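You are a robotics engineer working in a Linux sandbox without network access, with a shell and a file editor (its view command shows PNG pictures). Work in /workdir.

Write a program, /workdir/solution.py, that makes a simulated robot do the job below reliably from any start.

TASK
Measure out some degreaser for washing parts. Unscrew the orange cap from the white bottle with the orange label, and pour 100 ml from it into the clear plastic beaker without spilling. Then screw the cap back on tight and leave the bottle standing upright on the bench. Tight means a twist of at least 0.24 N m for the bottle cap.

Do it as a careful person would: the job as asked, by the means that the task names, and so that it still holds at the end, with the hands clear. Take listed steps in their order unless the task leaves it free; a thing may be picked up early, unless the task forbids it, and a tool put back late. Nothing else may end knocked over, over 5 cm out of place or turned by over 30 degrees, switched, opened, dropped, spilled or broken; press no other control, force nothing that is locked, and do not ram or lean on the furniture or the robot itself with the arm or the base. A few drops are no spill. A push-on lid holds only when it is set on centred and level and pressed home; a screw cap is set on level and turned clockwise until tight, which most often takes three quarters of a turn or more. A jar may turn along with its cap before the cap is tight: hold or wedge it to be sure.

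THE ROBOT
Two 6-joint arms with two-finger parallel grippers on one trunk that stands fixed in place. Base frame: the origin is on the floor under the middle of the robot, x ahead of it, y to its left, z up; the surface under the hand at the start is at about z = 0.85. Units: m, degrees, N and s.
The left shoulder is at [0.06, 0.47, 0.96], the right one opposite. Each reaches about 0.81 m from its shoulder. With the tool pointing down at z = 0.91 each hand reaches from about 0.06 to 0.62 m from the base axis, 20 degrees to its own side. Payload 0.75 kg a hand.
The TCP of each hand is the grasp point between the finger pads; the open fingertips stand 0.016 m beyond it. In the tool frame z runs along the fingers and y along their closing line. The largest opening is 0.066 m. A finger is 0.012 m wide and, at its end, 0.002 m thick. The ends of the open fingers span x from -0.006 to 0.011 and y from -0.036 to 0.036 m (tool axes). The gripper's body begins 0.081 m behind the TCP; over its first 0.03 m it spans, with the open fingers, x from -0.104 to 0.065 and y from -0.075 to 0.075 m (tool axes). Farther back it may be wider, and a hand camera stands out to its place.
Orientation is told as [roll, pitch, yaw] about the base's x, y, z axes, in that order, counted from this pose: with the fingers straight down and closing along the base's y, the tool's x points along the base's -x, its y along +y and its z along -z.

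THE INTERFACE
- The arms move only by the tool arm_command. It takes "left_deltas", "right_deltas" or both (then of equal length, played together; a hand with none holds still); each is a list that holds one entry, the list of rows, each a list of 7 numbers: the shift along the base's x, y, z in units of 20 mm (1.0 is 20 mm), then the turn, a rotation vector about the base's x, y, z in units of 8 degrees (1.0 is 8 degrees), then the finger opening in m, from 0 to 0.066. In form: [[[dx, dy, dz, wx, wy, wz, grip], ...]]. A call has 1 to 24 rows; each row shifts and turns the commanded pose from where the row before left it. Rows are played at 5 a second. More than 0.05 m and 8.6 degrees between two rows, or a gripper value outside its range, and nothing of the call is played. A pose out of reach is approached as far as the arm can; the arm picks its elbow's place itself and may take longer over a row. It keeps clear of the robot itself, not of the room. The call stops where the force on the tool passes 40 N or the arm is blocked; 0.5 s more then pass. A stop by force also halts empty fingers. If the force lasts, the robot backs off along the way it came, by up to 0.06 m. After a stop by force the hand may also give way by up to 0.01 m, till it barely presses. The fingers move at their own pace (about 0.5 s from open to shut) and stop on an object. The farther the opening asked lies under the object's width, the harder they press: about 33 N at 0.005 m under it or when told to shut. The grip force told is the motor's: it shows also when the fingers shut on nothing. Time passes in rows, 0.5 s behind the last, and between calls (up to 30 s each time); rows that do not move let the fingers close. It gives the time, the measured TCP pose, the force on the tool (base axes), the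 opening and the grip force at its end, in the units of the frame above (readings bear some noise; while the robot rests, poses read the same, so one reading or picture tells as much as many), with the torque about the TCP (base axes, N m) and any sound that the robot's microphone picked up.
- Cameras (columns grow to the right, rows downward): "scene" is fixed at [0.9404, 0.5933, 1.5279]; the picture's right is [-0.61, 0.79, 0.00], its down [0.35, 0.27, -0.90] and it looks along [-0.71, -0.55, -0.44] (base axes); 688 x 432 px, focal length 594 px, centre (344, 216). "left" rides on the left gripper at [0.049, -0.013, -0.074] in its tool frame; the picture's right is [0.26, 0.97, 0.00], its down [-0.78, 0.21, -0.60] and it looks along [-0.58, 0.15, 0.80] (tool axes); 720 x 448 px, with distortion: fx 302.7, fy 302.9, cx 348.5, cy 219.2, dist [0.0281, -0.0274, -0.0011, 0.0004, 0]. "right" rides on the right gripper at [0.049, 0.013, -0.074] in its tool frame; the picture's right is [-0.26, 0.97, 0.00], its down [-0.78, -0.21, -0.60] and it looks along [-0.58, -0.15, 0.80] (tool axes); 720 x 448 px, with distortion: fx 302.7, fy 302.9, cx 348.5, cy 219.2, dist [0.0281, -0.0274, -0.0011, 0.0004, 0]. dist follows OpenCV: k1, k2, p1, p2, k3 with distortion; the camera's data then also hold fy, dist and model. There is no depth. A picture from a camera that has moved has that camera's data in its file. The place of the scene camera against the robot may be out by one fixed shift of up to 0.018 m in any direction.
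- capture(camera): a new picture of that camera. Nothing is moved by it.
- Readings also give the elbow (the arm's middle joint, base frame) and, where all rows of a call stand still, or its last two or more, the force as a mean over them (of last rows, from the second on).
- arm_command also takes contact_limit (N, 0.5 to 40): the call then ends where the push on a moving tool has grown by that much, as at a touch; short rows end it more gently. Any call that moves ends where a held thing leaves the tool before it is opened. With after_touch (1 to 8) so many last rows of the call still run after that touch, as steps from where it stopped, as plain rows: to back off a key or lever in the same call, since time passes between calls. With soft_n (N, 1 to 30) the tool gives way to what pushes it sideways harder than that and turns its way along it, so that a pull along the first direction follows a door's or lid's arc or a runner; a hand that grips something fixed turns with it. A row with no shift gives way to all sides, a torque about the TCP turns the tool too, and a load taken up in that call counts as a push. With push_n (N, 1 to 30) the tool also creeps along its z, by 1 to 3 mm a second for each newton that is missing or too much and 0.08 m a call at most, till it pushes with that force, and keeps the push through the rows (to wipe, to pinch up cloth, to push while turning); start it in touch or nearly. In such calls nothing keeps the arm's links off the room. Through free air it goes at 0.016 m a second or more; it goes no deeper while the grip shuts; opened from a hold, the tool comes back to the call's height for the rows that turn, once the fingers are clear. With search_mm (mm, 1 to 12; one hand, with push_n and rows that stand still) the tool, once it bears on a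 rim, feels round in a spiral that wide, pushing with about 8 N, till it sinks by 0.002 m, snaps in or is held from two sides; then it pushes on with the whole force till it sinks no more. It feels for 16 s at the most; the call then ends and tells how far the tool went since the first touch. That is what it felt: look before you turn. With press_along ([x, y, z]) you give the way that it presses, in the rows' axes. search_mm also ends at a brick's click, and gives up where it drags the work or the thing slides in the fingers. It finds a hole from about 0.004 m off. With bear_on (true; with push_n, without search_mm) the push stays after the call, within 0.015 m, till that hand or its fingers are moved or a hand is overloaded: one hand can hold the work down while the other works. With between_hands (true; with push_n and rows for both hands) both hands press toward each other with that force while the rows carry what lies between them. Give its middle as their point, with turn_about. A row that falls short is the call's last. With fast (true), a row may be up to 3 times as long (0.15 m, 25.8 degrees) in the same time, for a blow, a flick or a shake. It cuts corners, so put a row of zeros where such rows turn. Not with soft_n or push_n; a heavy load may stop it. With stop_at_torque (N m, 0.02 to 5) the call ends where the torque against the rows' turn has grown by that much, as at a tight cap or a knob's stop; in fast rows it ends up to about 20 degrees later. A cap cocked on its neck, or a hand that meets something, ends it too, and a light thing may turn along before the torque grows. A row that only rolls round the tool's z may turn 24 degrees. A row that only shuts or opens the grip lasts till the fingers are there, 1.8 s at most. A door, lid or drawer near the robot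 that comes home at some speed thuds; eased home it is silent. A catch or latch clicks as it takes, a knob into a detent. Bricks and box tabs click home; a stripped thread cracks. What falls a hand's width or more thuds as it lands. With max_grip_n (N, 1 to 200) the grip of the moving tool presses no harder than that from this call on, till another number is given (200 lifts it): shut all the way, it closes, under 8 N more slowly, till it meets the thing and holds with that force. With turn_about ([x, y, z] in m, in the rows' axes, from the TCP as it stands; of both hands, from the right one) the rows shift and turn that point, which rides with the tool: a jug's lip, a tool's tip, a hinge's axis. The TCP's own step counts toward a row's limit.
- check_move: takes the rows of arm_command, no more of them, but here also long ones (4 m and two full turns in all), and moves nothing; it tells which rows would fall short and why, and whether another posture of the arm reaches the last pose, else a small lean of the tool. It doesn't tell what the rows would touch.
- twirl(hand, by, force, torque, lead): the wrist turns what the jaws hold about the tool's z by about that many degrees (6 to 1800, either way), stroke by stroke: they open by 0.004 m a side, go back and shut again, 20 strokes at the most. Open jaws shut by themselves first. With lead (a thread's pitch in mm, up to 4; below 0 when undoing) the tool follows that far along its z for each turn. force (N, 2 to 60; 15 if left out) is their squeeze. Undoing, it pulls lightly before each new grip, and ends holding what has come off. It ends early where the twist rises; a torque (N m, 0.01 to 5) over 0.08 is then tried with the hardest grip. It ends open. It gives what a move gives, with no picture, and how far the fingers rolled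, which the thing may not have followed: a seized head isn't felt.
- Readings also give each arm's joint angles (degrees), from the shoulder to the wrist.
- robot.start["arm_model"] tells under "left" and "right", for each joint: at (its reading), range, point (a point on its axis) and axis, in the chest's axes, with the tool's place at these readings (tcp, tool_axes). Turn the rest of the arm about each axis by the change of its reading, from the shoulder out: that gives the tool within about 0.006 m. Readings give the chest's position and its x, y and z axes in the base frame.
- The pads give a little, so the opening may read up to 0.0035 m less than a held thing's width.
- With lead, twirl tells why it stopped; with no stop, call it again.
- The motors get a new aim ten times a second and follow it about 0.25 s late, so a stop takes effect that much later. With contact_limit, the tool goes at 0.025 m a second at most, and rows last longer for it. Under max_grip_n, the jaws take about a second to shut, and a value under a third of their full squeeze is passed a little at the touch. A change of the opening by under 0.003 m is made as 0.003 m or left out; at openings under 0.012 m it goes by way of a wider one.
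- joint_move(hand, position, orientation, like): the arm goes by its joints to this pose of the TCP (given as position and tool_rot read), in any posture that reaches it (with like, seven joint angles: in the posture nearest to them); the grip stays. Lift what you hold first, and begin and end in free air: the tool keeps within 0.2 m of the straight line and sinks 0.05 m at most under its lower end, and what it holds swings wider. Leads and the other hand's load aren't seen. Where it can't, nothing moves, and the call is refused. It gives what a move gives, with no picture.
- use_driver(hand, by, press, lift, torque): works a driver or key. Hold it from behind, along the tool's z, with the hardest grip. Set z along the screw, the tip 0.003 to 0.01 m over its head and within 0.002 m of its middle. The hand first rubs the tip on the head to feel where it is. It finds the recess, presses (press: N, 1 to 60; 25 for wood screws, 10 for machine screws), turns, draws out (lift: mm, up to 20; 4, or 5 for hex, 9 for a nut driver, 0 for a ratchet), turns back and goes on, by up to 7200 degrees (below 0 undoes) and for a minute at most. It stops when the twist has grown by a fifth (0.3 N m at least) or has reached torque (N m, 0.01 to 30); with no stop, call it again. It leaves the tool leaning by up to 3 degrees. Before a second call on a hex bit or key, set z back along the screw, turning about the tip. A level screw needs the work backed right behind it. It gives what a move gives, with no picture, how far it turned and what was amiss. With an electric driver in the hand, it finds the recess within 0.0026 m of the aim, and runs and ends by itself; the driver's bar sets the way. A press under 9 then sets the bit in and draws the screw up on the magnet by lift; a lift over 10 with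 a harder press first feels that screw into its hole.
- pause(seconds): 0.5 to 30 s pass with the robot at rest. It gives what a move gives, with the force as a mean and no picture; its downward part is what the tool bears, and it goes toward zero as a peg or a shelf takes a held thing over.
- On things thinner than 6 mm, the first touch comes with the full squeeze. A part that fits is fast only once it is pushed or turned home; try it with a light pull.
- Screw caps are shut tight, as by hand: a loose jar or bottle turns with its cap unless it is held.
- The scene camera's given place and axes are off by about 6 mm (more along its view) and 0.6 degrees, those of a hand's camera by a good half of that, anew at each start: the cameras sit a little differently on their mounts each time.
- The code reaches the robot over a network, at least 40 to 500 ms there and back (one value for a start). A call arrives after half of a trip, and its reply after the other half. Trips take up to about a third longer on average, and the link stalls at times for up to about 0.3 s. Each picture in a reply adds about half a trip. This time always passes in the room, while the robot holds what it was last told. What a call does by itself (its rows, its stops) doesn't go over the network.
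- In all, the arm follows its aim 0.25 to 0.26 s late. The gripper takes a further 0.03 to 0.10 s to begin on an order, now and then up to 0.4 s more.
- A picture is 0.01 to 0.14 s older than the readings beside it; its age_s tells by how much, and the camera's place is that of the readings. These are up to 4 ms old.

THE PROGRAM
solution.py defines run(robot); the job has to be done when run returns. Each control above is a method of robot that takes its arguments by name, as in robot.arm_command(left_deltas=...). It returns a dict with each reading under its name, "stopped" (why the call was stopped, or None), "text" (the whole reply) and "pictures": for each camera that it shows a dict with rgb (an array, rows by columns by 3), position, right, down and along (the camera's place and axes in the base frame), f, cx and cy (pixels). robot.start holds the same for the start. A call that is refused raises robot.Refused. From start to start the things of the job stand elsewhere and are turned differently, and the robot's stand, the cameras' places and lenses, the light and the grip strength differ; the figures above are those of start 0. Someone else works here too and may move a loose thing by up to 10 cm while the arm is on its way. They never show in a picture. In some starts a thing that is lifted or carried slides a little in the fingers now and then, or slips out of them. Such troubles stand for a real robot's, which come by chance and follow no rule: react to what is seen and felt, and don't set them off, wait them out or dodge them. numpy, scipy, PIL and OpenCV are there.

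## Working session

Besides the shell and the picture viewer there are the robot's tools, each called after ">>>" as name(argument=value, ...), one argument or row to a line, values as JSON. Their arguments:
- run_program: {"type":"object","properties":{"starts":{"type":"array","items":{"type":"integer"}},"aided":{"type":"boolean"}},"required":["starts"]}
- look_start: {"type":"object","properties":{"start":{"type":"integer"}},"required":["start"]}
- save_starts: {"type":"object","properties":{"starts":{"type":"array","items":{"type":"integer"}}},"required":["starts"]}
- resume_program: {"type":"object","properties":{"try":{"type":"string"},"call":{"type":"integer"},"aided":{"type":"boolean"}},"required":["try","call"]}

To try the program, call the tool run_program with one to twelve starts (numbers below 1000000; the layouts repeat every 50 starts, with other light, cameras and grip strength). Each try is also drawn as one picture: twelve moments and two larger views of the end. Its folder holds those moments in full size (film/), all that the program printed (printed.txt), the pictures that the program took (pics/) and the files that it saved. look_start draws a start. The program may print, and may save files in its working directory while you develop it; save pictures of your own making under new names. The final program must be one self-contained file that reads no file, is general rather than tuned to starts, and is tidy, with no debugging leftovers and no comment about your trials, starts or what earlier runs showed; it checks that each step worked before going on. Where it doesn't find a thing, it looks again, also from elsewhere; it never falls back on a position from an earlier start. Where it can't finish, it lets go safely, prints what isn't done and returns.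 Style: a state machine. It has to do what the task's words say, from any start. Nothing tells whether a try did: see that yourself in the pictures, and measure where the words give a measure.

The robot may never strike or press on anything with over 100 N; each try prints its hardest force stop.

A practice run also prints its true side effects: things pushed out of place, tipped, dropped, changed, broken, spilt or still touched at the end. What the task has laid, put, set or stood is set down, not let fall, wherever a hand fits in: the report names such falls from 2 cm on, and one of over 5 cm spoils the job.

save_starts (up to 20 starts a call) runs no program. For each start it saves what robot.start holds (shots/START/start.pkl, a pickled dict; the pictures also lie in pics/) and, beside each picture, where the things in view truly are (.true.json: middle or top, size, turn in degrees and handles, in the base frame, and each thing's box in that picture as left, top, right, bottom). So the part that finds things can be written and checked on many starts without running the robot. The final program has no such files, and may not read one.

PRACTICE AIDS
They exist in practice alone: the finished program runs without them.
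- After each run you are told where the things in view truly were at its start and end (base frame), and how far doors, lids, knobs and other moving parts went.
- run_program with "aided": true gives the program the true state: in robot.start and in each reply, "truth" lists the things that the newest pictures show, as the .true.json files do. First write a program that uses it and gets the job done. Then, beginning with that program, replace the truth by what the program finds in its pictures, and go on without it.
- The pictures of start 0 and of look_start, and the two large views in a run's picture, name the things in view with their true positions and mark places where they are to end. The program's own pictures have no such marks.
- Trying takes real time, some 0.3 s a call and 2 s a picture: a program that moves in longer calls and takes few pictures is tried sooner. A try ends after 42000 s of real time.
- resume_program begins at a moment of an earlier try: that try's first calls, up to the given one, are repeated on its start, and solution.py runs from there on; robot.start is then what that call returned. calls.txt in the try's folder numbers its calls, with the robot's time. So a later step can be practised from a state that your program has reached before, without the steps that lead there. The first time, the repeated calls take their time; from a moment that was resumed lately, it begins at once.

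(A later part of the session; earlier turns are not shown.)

>>> run_program(
  starts=[2,5,8,24,26,28,16,54,55,13,22,9],
  aided=true,
)

```text
start 2: the program ran to its end; ended at 358 s after 226 calls; force stops 0; side effects: none; picture: runs/053_start2/film.png
truly, at the start (base frame, m): degreaser bottle middle [0.408, 0.056, 0.944], turned -26.0 degrees; wash beaker middle [0.473, -0.075, 0.895], turned -170.0 degrees; bottle cap middle [0.408, 0.056, 1.033], turned -26.0 degrees; yellow harness brake connector middle [0.599, 0.189, 0.865], turned -60.0 degrees; blue-ringed harness throttle connector middle [0.609, 0.203, 0.868], turned -80.0 degrees; green harness display connector middle [0.62, 0.201, 0.876], turned -59.0 degrees; yellow-ringed harness brake connector middle [0.607, 0.228, 0.864], turned -121.0 degrees; wiring harness middle [0.595, 0.239, 0.857], turned 163.0 degrees; harness branch middle [0.629, 0.249, 0.869]; harness branch middle [0.632, 0.244, 0.865]; harness branch middle [0.633, 0.247, 0.858]; harness cable middle [0.64, 0.218, 0.859]
truly, at the end (base frame, m): degreaser bottle middle [0.372, 0.139, 0.944], turned 0.0 degrees; wash beaker middle [0.473, -0.075, 0.895], turned -170.0 degrees; bottle cap middle [0.372, 0.139, 1.034], turned 65.0 degrees; right brake handle middle [0.663, 0.105, 0.862], turned to -0.0 degrees (shut 0.0, open 22.0); harness cable middle [0.64, 0.218, 0.859]; left brake handle middle [0.683, -0.013, 0.862], turned to -0.0 degrees (shut 0.0, open 22.0); brake lever lead middle [0.699, 0.058, 0.855]; left brake lever middle [0.702, 0.052, 0.865], turned -90.0 degrees; chainring middle [0.747, 0.39, 0.86], turned 95.0 degrees; left brake plug middle [0.718, 0.076, 0.854], turned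 26.0 degrees; right brake lever middle [0.725, 0.13, 0.865], turned -90.0 degrees
truly, parts that move: left brake handle turns from 0 (shut) to 22 (open) degrees: -0 at the start, -0 to -0 on the way, -0 at the end; right brake handle turns from 0 (shut) to 22 (open) degrees: -0 at the start, -0 to -0 on the way, -0 at the end
226 Done: about 98 ml poured, cap tight, bottle standing

start 5: the program ran to its end; ended at 430 s after 268 calls; force stops 0; side effects: none; picture: runs/053_start5/film.png
truly, at the start (base frame, m): degreaser bottle middle [0.38, 0.169, 0.944], turned 26.0 degrees; wash beaker middle [0.361, 0.015, 0.895], turned 126.0 degrees; bottle cap middle [0.38, 0.169, 1.033], turned 26.0 degrees; microfibre cloth middle [0.43, -0.512, 0.853], its own corners [[0.32, -0.417, 0.854], [0.335, -0.619, 0.853], [0.539, -0.607, 0.855], [0.526, -0.402, 0.856]], 100% lying open; nail brush middle [0.57, -0.37, 0.867], turned -5.0 degrees; yellow harness brake connector middle [0.599, 0.239, 0.865], turned -60.0 degrees; wiring harness middle [0.595, 0.289, 0.857], turned 163.0 degrees; yellow-ringed harness brake connector middle [0.607, 0.278, 0.864], turned -121.0 degrees; blue-ringed harness throttle connector middle [0.609, 0.253, 0.868], turned -80.0 degrees; green harness display connector middle [0.62, 0.251, 0.876], turned -59.0 degrees; sponge middle [0.53, -0.68, 0.866]; harness branch middle [0.629, 0.299, 0.869]; harness branch middle [0.632, 0.294, 0.865]; harness branch middle [0.633, 0.297, 0.858]
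truly, at the end (base frame, m): degreaser bottle middle [0.358, 0.171, 0.944], turned 31.0 degrees; wash beaker middle [0.361, 0.015, 0.895], turned 126.0 degrees; bottle cap middle [0.358, 0.171, 1.034], turned -98.0 degrees; wiring harness middle [0.595, 0.289, 0.857], turned 163.0 degrees; yellow-ringed harness brake connector middle [0.607, 0.278, 0.864], turned -121.0 degrees; harness branch middle [0.629, 0.299, 0.869]; harness branch middle [0.632, 0.294, 0.865]; blue-ringed harness throttle connector middle [0.609, 0.253, 0.868], turned -80.0 degrees; green harness display connector middle [0.62, 0.251, 0.876], turned -59.0 degrees; harness branch middle [0.633, 0.297, 0.858]; yellow harness brake connector middle [0.599, 0.239, 0.865], turned -60.0 degrees; harness cable middle [0.64, 0.269, 0.859]; chainring middle [0.747, 0.44, 0.86], turned 95.0 degrees; right brake handle middle [0.663, 0.156, 0.862], turned to -0.0 degrees (shut 0.0, open 22.0)
truly, parts that move: right brake handle turns from 0 (shut) to 22 (open) degrees: -0 at the start, -0 to -0 on the way, -0 at the end; left brake handle turns from 0 (shut) to 22 (open) degrees: -0 at the start, -0 to -0 on the way, -0 at the end
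268 Done: about 98 ml poured, cap tight, bottle standing

start 8: the program ran to its end; ended at 346 s after 267 calls; force stops 0; side effects: none; picture: runs/053_start8/film.png
truly, at the start (base frame, m): degreaser bottle middle [0.487, -0.032, 0.944], turned -137.0 degrees; wash beaker middle [0.399, -0.227, 0.895], turned 59.0 degrees; bottle cap middle [0.487, -0.032, 1.033], turned -137.0 degrees; test lead plug middle [0.541, 0.516, 0.855], turned 96.0 degrees; lock ring middle [0.55, -0.38, 0.9], turned -90.0 degrees
truly, at the end (base frame, m): degreaser bottle middle [0.362, 0.122, 0.944], turned -105.0 degrees; wash beaker middle [0.399, -0.227, 0.895], turned 59.0 degrees; bottle cap middle [0.362, 0.122, 1.034], turned 163.0 degrees; yellow harness brake connector middle [0.549, 0.139, 0.865], turned -60.0 degrees; test lead plug middle [0.541, 0.516, 0.855], turned 96.0 degrees; blue-ringed harness throttle connector middle [0.559, 0.153, 0.868], turned -80.0 degrees; green harness display connector middle [0.57, 0.151, 0.876], turned -59.0 degrees; yellow-ringed harness brake connector middle [0.557, 0.178, 0.864], turned -121.0 degrees; wiring harness middle [0.545, 0.189, 0.857], turned 163.0 degrees; right brake handle middle [0.613, 0.055, 0.862], turned to -0.0 degrees (shut 0.0, open 22.0); harness branch middle [0.579, 0.199, 0.869]; harness cable middle [0.59, 0.168, 0.859]; harness branch middle [0.582, 0.194, 0.865]; harness branch middle [0.583, 0.197, 0.858]; harness branch middle [0.589, 0.19, 0.859]; left brake handle middle [0.633, -0.062, 0.862], turned to -0.0 degrees (shut 0.0, open 22.0)
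truly, parts that move: left brake handle turns from 0 (shut) to 22 (open) degrees: -0 at the start, -0 to -0 on the way, -0 at the end; left barrel adjuster turns from 0 (shut) to 1800 (open) degrees: 0 at the start, 0 to 0 on the way, 0 at the end; right brake handle turns from 0 (shut) to 22 (open) degrees: -0 at the start, -0 to -0 on the way, -0 at the end; run button slides from 0 (shut) to 4 (open) mm: -0 at the start, -0 to -0 on the way, -0 at the end
267 Done: about 98 ml poured, cap tight, bottle standing

start 24: the program ran to its end; ended at 318 s after 265 calls; force stops 0; side effects: none; picture: runs/053_start24/film.png
truly, at the start (base frame, m): degreaser bottle middle [0.415, 0.135, 0.944], turned 171.0 degrees; wash beaker middle [0.341, -0.096, 0.895], turned -27.0 degrees; bottle cap middle [0.415, 0.135, 1.033], turned 171.0 degrees; yellow harness brake connector middle [0.599, 0.189, 0.865], turned -60.0 degrees; wiring harness middle [0.595, 0.239, 0.857], turned 163.0 degrees; blue-ringed harness throttle connector middle [0.609, 0.203, 0.868], turned -80.0 degrees; yellow-ringed harness brake connector middle [0.607, 0.228, 0.864], turned -121.0 degrees; green harness display connector middle [0.62, 0.201, 0.876], turned -59.0 degrees; harness branch middle [0.629, 0.249, 0.869]
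truly, at the end (base frame, m): degreaser bottle middle [0.385, 0.148, 0.944], turned -178.0 degrees; wash beaker middle [0.341, -0.096, 0.895], turned -27.0 degrees; bottle cap middle [0.385, 0.148, 1.034], turned -115.0 degrees; right brake handle middle [0.663, 0.105, 0.862], turned to -0.0 degrees (shut 0.0, open 22.0); harness cable middle [0.64, 0.218, 0.859]; left brake handle middle [0.683, -0.013, 0.862], turned to -0.0 degrees (shut 0.0, open 22.0); brake lever lead middle [0.699, 0.058, 0.855]; left brake lever middle [0.702, 0.052, 0.865], turned -90.0 degrees; chainring middle [0.747, 0.39, 0.86], turned 95.0 degrees; left brake plug middle [0.718, 0.076, 0.854], turned 26.0 degrees; right brake lever middle [0.725, 0.13, 0.865], turned -90.0 degrees
truly, parts that move: left brake handle turns from 0 (shut) to 22 (open) degrees: -0 at the start, -0 to -0 on the way, -0 at the end; right brake handle turns from 0 (shut) to 22 (open) degrees: -0 at the start, -0 to -0 on the way, -0 at the end; left barrel adjuster turns from 0 (shut) to 1800 (open) degrees: 0 at the start, 0 to 0 on the way, 0 at the end
265 Done: about 100 ml poured, cap tight, bottle standing

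start 26: the program ran to its end; ended at 354 s after 301 calls; force stops 0; side effects: none; picture: runs/053_start26/film.png
truly, at the start (base frame, m): degreaser bottle middle [0.442, 0.093, 0.944], turned -6.0 degrees; wash beaker middle [0.577, -0.163, 0.895], turned 133.0 degrees; bottle cap middle [0.442, 0.093, 1.033], turned -6.0 degrees
truly, at the end (base frame, m): degreaser bottle middle [0.396, 0.163, 0.944], turned -3.0 degrees; wash beaker middle [0.577, -0.163, 0.895], turned 133.0 degrees; bottle cap middle [0.396, 0.163, 1.034], turned 61.0 degrees; yellow harness brake connector middle [0.649, 0.189, 0.865], turned -60.0 degrees; test lead plug middle [0.641, 0.566, 0.855], turned 96.0 degrees; green harness display connector middle [0.67, 0.201, 0.876], turned -59.0 degrees; yellow-ringed harness brake connector middle [0.657, 0.228, 0.864], turned -121.0 degrees; wiring harness middle [0.645, 0.239, 0.857], turned 163.0 degrees; harness branch middle [0.679, 0.249, 0.869]; harness branch middle [0.682, 0.244, 0.865]; harness main connector middle [0.694, 0.188, 0.856], turned 56.0 degrees; right brake handle middle [0.713, 0.106, 0.862], turned to -0.0 degrees (shut 0.0, open 22.0); harness branch middle [0.683, 0.247, 0.858]; harness cable middle [0.69, 0.219, 0.859]; harness branch middle [0.689, 0.24, 0.859]
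truly, parts that move: left brake handle turns from 0 (shut) to 22 (open) degrees: -0 at the start, -0 to -0 on the way, -0 at the end; right brake handle turns from 0 (shut) to 22 (open) degrees: -0 at the start, -0 to -0 on the way, -0 at the end; left barrel adjuster turns from 0 (shut) to 1800 (open) degrees: 0 at the start, 0 to 0 on the way, 0 at the end
301 Done: about 99 ml poured, cap tight, bottle standing

start 28: the program ran to its end; ended at 351 s after 289 calls; force stops 0; side effects: none; picture: runs/053_start28/film.png
truly, at the start (base frame, m): degreaser bottle middle [0.495, 0.157, 0.944], turned -81.0 degrees; wash beaker middle [0.419, -0.214, 0.895], turned 112.0 degrees; microfibre cloth middle [0.48, -0.562, 0.853], its own corners [[0.37, -0.467, 0.854], [0.385, -0.669, 0.853], [0.589, -0.657, 0.855], [0.576, -0.452, 0.856]], 100% lying open; nail brush middle [0.62, -0.42, 0.867], turned -5.0 degrees; handlebar display middle [0.483, 0.9, 0.865], turned -90.0 degrees
truly, at the end (base frame, m): degreaser bottle middle [0.394, 0.161, 0.944], turned -75.0 degrees; wash beaker middle [0.419, -0.214, 0.895], turned 112.0 degrees; bottle cap middle [0.394, 0.161, 1.034], turned -55.0 degrees; green harness display connector middle [0.67, 0.201, 0.876], turned -59.0 degrees; harness branch middle [0.679, 0.249, 0.869]; right brake handle middle [0.713, 0.106, 0.862], turned to -0.0 degrees (shut 0.0, open 22.0); harness branch middle [0.682, 0.244, 0.865]; harness cable middle [0.69, 0.219, 0.859]; left brake handle middle [0.733, -0.012, 0.862], turned to -0.0 degrees (shut 0.0, open 22.0)
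truly, parts that move: right brake handle turns from 0 (shut) to 22 (open) degrees: -0 at the start, -0 to -0 on the way, -0 at the end; left brake handle turns from 0 (shut) to 22 (open) degrees: -0 at the start, -0 to -0 on the way, -0 at the end; left barrel adjuster turns from 0 (shut) to 1800 (open) degrees: 0 at the start, 0 to 0 on the way, 0 at the end
289 Done: about 101 ml poured, cap tight, bottle standing

start 16: the program ran to its end; ended at 426 s after 244 calls; force stops 0; side effects: none; picture: runs/053_start16/film.png
truly, at the start (base frame, m): degreaser bottle middle [0.405, 0.064, 0.944], turned 111.0 degrees; wash beaker middle [0.334, -0.157, 0.895], turned 106.0 degrees; bottle cap middle [0.405, 0.064, 1.033], turned 111.0 degrees; yellow harness brake connector middle [0.599, 0.139, 0.865], turned -60.0 degrees; green harness display connector middle [0.62, 0.151, 0.876], turned -59.0 degrees; yellow-ringed harness brake connector middle [0.607, 0.178, 0.864], turned -121.0 degrees; wiring harness middle [0.595, 0.189, 0.857], turned 163.0 degrees
truly, at the end (base frame, m): degreaser bottle middle [0.387, 0.139, 0.944], turned 120.0 degrees; wash beaker middle [0.334, -0.157, 0.895], turned 106.0 degrees; bottle cap middle [0.387, 0.139, 1.034], turned -168.0 degrees; yellow harness brake connector middle [0.599, 0.139, 0.865], turned -60.0 degrees; right brake handle middle [0.663, 0.055, 0.862], turned to -0.0 degrees (shut 0.0, open 22.0); left brake handle middle [0.683, -0.063, 0.862], turned to -0.0 degrees (shut 0.0, open 22.0); brake lever lead middle [0.699, 0.008, 0.855]; left brake lever middle [0.702, 0.002, 0.865], turned -90.0 degrees; right brake lever middle [0.725, 0.08, 0.865], turned -90.0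 degrees; left brake plug middle [0.718, 0.026, 0.854], turned 26.0 degrees; chainring middle [0.747, 0.34, 0.86], turned 95.0 degrees; right barrel adjuster middle [0.728, 0.127, 0.865], turned to 0.0 degrees (shut 0.0, open 1800.0)
truly, parts that move: left brake handle turns from 0 (shut) to 22 (open) degrees: -0 at the start, -0 to -0 on the way, -0 at the end; right brake handle turns from 0 (shut) to 22 (open) degrees: -0 at the start, -0 to -0 on the way, -0 at the end; right barrel adjuster turns from 0 (shut) to 1800 (open) degrees: 0 at the start, 0 to 0 on the way, 0 at the end; left barrel adjuster turns from 0 (shut) to 1800 (open) degrees: 0 at the start, 0 to 0 on the way, 0 at the end
188 the bottle has slid in the fingers
244 Done: about 103 ml poured, cap tight, bottle standing

start 54: the program ran to its end; ended at 393 s after 286 calls; force stops 0; side effects: none; picture: runs/053_start54/film.png
truly, at the start (base frame, m): degreaser bottle middle [0.351, 0.096, 0.944], turned 88.0 degrees; wash beaker middle [0.319, -0.14, 0.895], turned 11.0 degrees; bottle cap middle [0.351, 0.096, 1.033], turned 88.0 degrees; yellow harness brake connector middle [0.549, 0.139, 0.865], turned -60.0 degrees; blue-ringed harness throttle connector middle [0.559, 0.153, 0.868], turned -80.0 degrees; yellow-ringed harness brake connector middle [0.557, 0.178, 0.864], turned -121.0 degrees; green harness display connector middle [0.57, 0.151, 0.876], turned -59.0 degrees; wiring harness middle [0.545, 0.189, 0.857], turned 163.0 degrees; harness branch middle [0.579, 0.199, 0.869]; harness branch middle [0.582, 0.194, 0.865]; harness branch middle [0.583, 0.197, 0.858]; harness cable middle [0.59, 0.169, 0.859]; right brake handle middle [0.613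, 0.056, 0.862], turned to -0.0 degrees (shut 0.0, open 22.0)
truly, at the end (base frame, m): degreaser bottle middle [0.34, 0.132, 0.944], turned 98.0 degrees; wash beaker middle [0.319, -0.14, 0.895], turned 11.0 degrees; bottle cap middle [0.34, 0.132, 1.034], turned 159.0 degrees; right brake handle middle [0.613, 0.056, 0.862], turned to -0.0 degrees (shut 0.0, open 22.0); harness cable middle [0.59, 0.169, 0.859]; chainring middle [0.697, 0.34, 0.86], turned 95.0 degrees; left brake handle middle [0.633, -0.062, 0.862], turned to -0.0 degrees (shut 0.0, open 22.0); brake lever lead middle [0.649, 0.008, 0.855]; left brake lever middle [0.652, 0.002, 0.865], turned -90.0 degrees; right brake lever middle [0.675, 0.08, 0.865], turned -90.0 degrees; right barrel adjuster middle [0.678, 0.128, 0.865], turned to 0.0 degrees (shut 0.0, open 1800.0)
truly, parts that move: right brake handle turns from 0 (shut) to 22 (open) degrees: -0 at the start, -0 to -0 on the way, -0 at the end; left brake handle turns from 0 (shut) to 22 (open) degrees: -0 at the start, -0 to -0 on the way, -0 at the end; right barrel adjuster turns from 0 (shut) to 1800 (open) degrees: 0 at the start, 0 to 0 on the way, 0 at the end; left barrel adjuster turns from 0 (shut) to 1800 (open) degrees: 0 at the start, 0 to 0 on the way, 0 at the end; run button slides from 0 (shut) to 4 (open) mm: -0 at the start, -0 to -0 on the way, -0 at the end
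286 Done: about 99 ml poured, cap tight, bottle standing

start 55: the program ran to its end; ended at 368 s after 265 calls; force stops 0; side effects: none; picture: runs/053_start55/film.png
truly, at the start (base frame, m): degreaser bottle middle [0.38, 0.169, 0.944], turned 26.0 degrees; wash beaker middle [0.361, 0.015, 0.895], turned 126.0 degrees; bottle cap middle [0.38, 0.169, 1.033], turned 26.0 degrees; microfibre cloth middle [0.43, -0.512, 0.853], its own corners [[0.32, -0.417, 0.854], [0.335, -0.619, 0.853], [0.539, -0.607, 0.855], [0.526, -0.402, 0.856]], 100% lying open; wiring harness middle [0.595, 0.289, 0.857], turned 163.0 degrees; yellow-ringed harness brake connector middle [0.607, 0.278, 0.864], turned -121.0 degrees; nail brush middle [0.57, -0.37, 0.867], turned -5.0 degrees; blue-ringed harness throttle connector middle [0.609, 0.253, 0.868], turned -80.0 degrees; yellow harness brake connector middle [0.599, 0.239, 0.865], turned -60.0 degrees; green harness display connector middle [0.62, 0.251, 0.876], turned -59.0 degrees; harness branch middle [0.629, 0.299, 0.869]; harness branch middle [0.632, 0.294, 0.865]; harness branch middle [0.633, 0.297, 0.858]; sponge middle [0.53, -0.68, 0.866]; harness cable middle [0.64, 0.269, 0.859]; lock ring middle [0.6, -0.28, 0.9], turned -90.0 degrees
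truly, at the end (base frame, m): degreaser bottle middle [0.337, 0.161, 0.944], turned 29.0 degrees; wash beaker middle [0.361, 0.015, 0.895], turned 126.0 degrees; bottle cap middle [0.337, 0.161, 1.034], turned 110.0 degrees; wiring harness middle [0.595, 0.289, 0.857], turned 163.0 degrees; yellow-ringed harness brake connector middle [0.607, 0.278, 0.864], turned -121.0 degrees; green harness display connector middle [0.62, 0.251, 0.876], turned -59.0 degrees; yellow harness brake connector middle [0.599, 0.239, 0.865], turned -60.0 degrees; test lead plug middle [0.591, 0.616, 0.855], turned 96.0 degrees; harness cable middle [0.64, 0.269, 0.859]
truly, parts that move: left brake handle turns from 0 (shut) to 22 (open) degrees: -0 at the start, -0 to -0 on the way, -0 at the end; right brake handle turns from 0 (shut) to 22 (open) degrees: -0 at the start, -0 to -0 on the way, -0 at the end; right barrel adjuster turns from 0 (shut) to 1800 (open) degrees: 0 at the start, 0 to 0 on the way, 0 at the end
191 the bottle has slid in the fingers
265 Done: about 100 ml poured, cap tight, bottle standing

start 13: the program ran to its end; ended at 348 s after 264 calls; force stops 0; side effects: none; picture: runs/053_start13/film.png
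truly, at the start (base frame, m): degreaser bottle middle [0.549, 0.072, 0.944], turned -97.0 degrees; wash beaker middle [0.447, -0.133, 0.895], turned 76.0 degrees; bottle cap middle [0.549, 0.072, 1.033], turned -97.0 degrees
truly, at the end (base frame, m): degreaser bottle middle [0.403, 0.168, 0.944], turned -69.0 degrees; wash beaker middle [0.447, -0.133, 0.895], turned 76.0 degrees; bottle cap middle [0.403, 0.168, 1.034], turned 8.0 degrees; yellow harness brake connector middle [0.649, 0.189, 0.865], turned -60.0 degrees; test lead plug middle [0.641, 0.566, 0.855], turned 96.0 degrees; green harness display connector middle [0.67, 0.201, 0.876], turned -59.0 degrees; yellow-ringed harness brake connector middle [0.657, 0.228, 0.864], turned -121.0 degrees; wiring harness middle [0.645, 0.239, 0.857], turned 163.0 degrees; harness branch middle [0.679, 0.249, 0.869]; harness main connector middle [0.694, 0.188, 0.856], turned 56.0 degrees; right brake handle middle [0.713, 0.106, 0.862], turned to -0.0 degrees (shut 0.0, open 22.0); harness branch middle [0.682, 0.244, 0.865]; harness cable middle [0.69, 0.219, 0.859]; harness branch middle [0.683, 0.247, 0.858]; harness branch middle [0.689, 0.24, 0.859]
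truly, parts that move: left brake handle turns from 0 (shut) to 22 (open) degrees: -0 at the start, -0 to -0 on the way, -0 at the end; right brake handle turns from 0 (shut) to 22 (open) degrees: -0 at the start, -0 to -0 on the way, -0 at the end
264 Done: about 98 ml poured, cap tight, bottle standing

start 22: the program ran to its end; ended at 404 s after 292 calls; force stops 0; side effects: none; picture: runs/053_start22/film.png
truly, at the start (base frame, m): degreaser bottle middle [0.526, 0.085, 0.944], turned 116.0 degrees; wash beaker middle [0.496, -0.203, 0.895], turned 136.0 degrees; bottle cap middle [0.526, 0.085, 1.033], turned 116.0 degrees
truly, at the end (base frame, m): degreaser bottle middle [0.445, 0.184, 0.944], turned 123.0 degrees; wash beaker middle [0.496, -0.203, 0.895], turned 136.0 degrees; bottle cap middle [0.445, 0.184, 1.034], turned -133.0 degrees; yellow harness brake connector middle [0.699, 0.189, 0.865], turned -60.0 degrees; blue-ringed harness throttle connector middle [0.709, 0.203, 0.868], turned -80.0 degrees; green harness display connector middle [0.72, 0.201, 0.876], turned -59.0 degrees; harness branch middle [0.729, 0.249, 0.869]; harness branch middle [0.732, 0.244, 0.865]; harness main connector middle [0.744, 0.188, 0.856], turned 56.0 degrees; harness cable middle [0.74, 0.219, 0.859]; right brake handle middle [0.763, 0.106, 0.862], turned to -0.0 degrees (shut 0.0, open 22.0)
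truly, parts that move: left brake handle turns from 0 (shut) to 22 (open) degrees: -0 at the start, -0 to -0 on the way, -0 at the end; right brake handle turns from 0 (shut) to 22 (open) degrees: -0 at the start, -0 to -0 on the way, -0 at the end; right barrel adjuster turns from 0 (shut) to 1800 (open) degrees: 0 at the start, 0 to 0 on the way, 0 at the end; left barrel adjuster turns from 0 (shut) to 1800 (open) degrees: 0 at the start, 0 to 0 on the way, 0 at the end
292 Done: about 100 ml poured, cap tight, bottle standing

start 9: the program ran to its end; ended at 389 s after 256 calls; force stops 0; side effects: none; picture: runs/053_start9/film.png
truly, at the start (base frame, m): degreaser bottle middle [0.425, 0.138, 0.944], turned -125.0 degrees; wash beaker middle [0.539, -0.21, 0.895], turned 43.0 degrees; bottle cap middle [0.425, 0.138, 1.033], turned -125.0 degrees; microfibre cloth middle [0.48, -0.512, 0.853], its own corners [[0.37, -0.417, 0.854], [0.385, -0.619, 0.853], [0.589, -0.607, 0.855], [0.576, -0.402, 0.856]], 100% lying open; nail brush middle [0.62, -0.37, 0.867], turned -5.0 degrees
truly, at the end (base frame, m): degreaser bottle middle [0.41, 0.154, 0.944], turned -124.0 degrees; wash beaker middle [0.539, -0.21, 0.895], turned 43.0 degrees; bottle cap middle [0.41, 0.154, 1.034], turned -72.0 degrees; yellow harness brake connector middle [0.649, 0.239, 0.865], turned -60.0 degrees; wiring harness middle [0.645, 0.289, 0.857], turned 163.0 degrees; yellow-ringed harness brake connector middle [0.657, 0.278, 0.864], turned -121.0 degrees; harness branch middle [0.679, 0.299, 0.869]; green harness display connector middle [0.67, 0.251, 0.876], turned -59.0 degrees; harness branch middle [0.682, 0.294, 0.865]; test lead plug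 middle [0.641, 0.616, 0.855], turned 96.0 degrees; harness branch middle [0.683, 0.297, 0.858]; harness branch middle [0.689, 0.29, 0.859]; right brake handle middle [0.713, 0.156, 0.862], turned to -0.0 degrees (shut 0.0, open 22.0); harness cable middle [0.69, 0.269, 0.859]; harness main connector middle [0.694, 0.238, 0.856], turned 56.0 degrees; left brake handle middle [0.733, 0.038, 0.862], turned to -0.0 degrees (shut 0.0, open 22.0)
truly, parts that move: right brake handle turns from 0 (shut) to 22 (open) degrees: -0 at the start, -0 to -0 on the way, -0 at the end; left brake handle turns from 0 (shut) to 22 (open) degrees: -0 at the start, -0 to -0 on the way, -0 at the end
255 Done: about 100 ml poured, cap tight, bottle standing
```

```bash
cd /workdir; for s in 2 5 8 24 26 28 16 54 55 13 22 9; do echo "--- $s: $(grep '^== ' runs/053_start$s/log.txt | awk '{printf "%s ",$4}')"; grep -E " tighten turned" runs/053_start$s/log.txt | sed -e 's/ tle=.*//' | cut -c1-200;  grep -E " gauge " runs/053_start$s/log.txt | grep -o "V=[0-9.]*" | tail -9 | tr '\n' ' '; echo; done
```

```text
--- 2: survey approach straddle grasp bring bring centre unscrew carry take_aim pour top_up put_back bring bring offer seat tighten let_go 
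[212 t=333.7] tighten turned=259 idle=0.04 [0.17 0.25 0.3  0.29 0.37 0.42 0.4 ] w=0.0317
V=41.9 V=54.5 V=74.0 V=73.1 V=79.7 V=80.8 V=84.0 V=91.6 V=98.1 
--- 5: survey approach straddle grasp bring bring centre unscrew carry take_aim pour top_up put_back bring bring offer seat tighten retake tighten let_go 
[231 t=358.4] tighten turned=336 idle=0.07 [0.1  0.12 0.12 0.11 0.15 0.06 0.12 0.06 0.08 0.07 0.05 0.12] w=0.0323
[254 t=405.9] tighten turned=459 idle=0.07 [0.1  0.12 0.12 0.11 0.15 0.06 0.12 0.06 0.08 0.07 0.05 0.12 0.25 0.34 0.36 0.39 0.44 0.46] w=0.0323
V=55.4 V=69.4 V=62.6 V=71.0 V=91.1 V=80.1 V=86.4 V=91.3 V=98.3 
--- 8: survey approach straddle grasp bring bring centre unscrew carry take_aim pour top_up put_back bring bring offer seat tighten retake tighten let_go 
[237 t=299.3] tighten turned=338 idle=0.04 [0.14 0.11 0.07 0.04 0.06 0.1  0.06 0.11 0.08 0.08 0.07 0.08] w=0.0318
[253 t=325.9] tighten turned=412 idle=0.04 [0.14 0.11 0.07 0.04 0.06 0.1  0.06 0.11 0.08 0.08 0.07 0.08 0.22 0.37 0.47] w=0.032
V=61.1 V=66.7 V=71.8 V=76.4 V=102.2 V=87.5 V=86.7 V=93.8 V=98.3 
--- 24: survey approach straddle grasp bring bring centre unscrew carry take_aim pour top_up put_back bring bring offer seat retake tighten let_go 
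[251 t=297.3] tighten turned=258 idle=0.03 [0.22 0.36 0.36 0.38 0.43] w=0.0319
V=52.8 V=70.9 V=68.6 V=76.5 V=78.4 V=84.2 V=92.0 V=97.3 V=100.0 
--- 26: survey approach straddle grasp bring bring centre unscrew carry take_aim pour top_up put_back bring bring offer seat retake tighten let_go 
[287 t=333.8] tighten turned=261 idle=0.05 [0.24 0.34 0.36 0.34 0.37 0.43 0.46] w=0.0319
V=76.2 V=80.9 V=85.1 V=87.8 V=89.1 V=91.2 V=93.2 V=97.9 V=99.3 
--- 28: survey approach straddle grasp bring bring centre unscrew carry take_aim pour top_up put_back bring bring offer seat tighten let_go 
[275 t=330.1] tighten turned=302 idle=0.03 [0.26 0.35 0.39 0.42] w=0.0319
V=66.5 V=72.0 V=80.7 V=83.8 V=82.0 V=86.4 V=90.3 V=95.4 V=100.9 
--- 16: survey approach straddle grasp bring bring centre unscrew carry take_aim pour top_up put_back bring regrip bring offer seat tighten let_go 
[230 t=399.4] tighten turned=260 idle=0.07 [0.25 0.36 0.37 0.43 0.47] w=0.0318
V=49.2 V=50.9 V=65.8 V=72.4 V=67.7 V=75.8 V=85.6 V=94.1 V=102.9 
--- 54: survey approach straddle grasp bring bring centre unscrew carry take_aim pour top_up put_back bring bring offer seat retake tighten let_go 
[272 t=371.1] tighten turned=261 idle=0.04 [0.22 0.35 0.37 0.43 0.41] w=0.0321
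V=66.0 V=71.7 V=74.1 V=77.3 V=85.8 V=81.3 V=85.4 V=96.8 V=99.1 
--- 55: survey approach straddle grasp bring bring centre unscrew carry take_aim pour top_up put_back bring regrip bring offer seat retake tighten let_go 
[251 t=344.6] tighten turned=263 idle=0.08 [0.23 0.31 0.36 0.37 0.38 0.42 0.43 0.5 ] w=0.0319
V=74.0 V=54.8 V=66.2 V=74.4 V=77.5 V=79.5 V=86.5 V=93.9 V=100.2 
--- 13: survey approach straddle grasp bring bring centre unscrew carry take_aim pour top_up put_back bring bring offer seat tighten let_go 
[249 t=324.4] tighten turned=263 idle=0.08 [0.22 0.31 0.31 0.34 0.41 0.43 0.43 0.48] w=0.0318
V=62.8 V=67.2 V=78.1 V=78.7 V=77.6 V=86.3 V=86.5 V=91.4 V=98.4 
--- 22: survey approach straddle grasp bring bring centre unscrew carry take_aim pour top_up put_back bring bring offer seat tighten retake tighten let_go 
[260 t=335.3] tighten turned=336 idle=0.03 [0.03 0.03 0.03 0.1  0.08 0.07 0.08 0.08 0.06 0.07 0.08 0.16] w=0.0323
[278 t=382.2] tighten turned=589 idle=0.03 [0.03 0.03 0.03 0.1  0.08 0.07 0.08 0.08 0.06 0.07 0.08 0.16 0.27 0.47 0.51] w=0.0319
V=73.2 V=69.4 V=80.1 V=80.0 V=87.9 V=91.3 V=95.2 V=97.4 V=100.2 
--- 9: survey approach straddle grasp bring bring centre unscrew carry take_aim pour top_up put_back bring bring offer seat retake tighten let_go 
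[241 t=365.1] tighten turned=275 idle=0.05 [0.25 0.39 0.4  0.44] w=0.0323
V=66.3 V=71.3 V=80.7 V=90.2 V=90.1 V=91.4 V=93.3 V=93.8 V=99.7 
```

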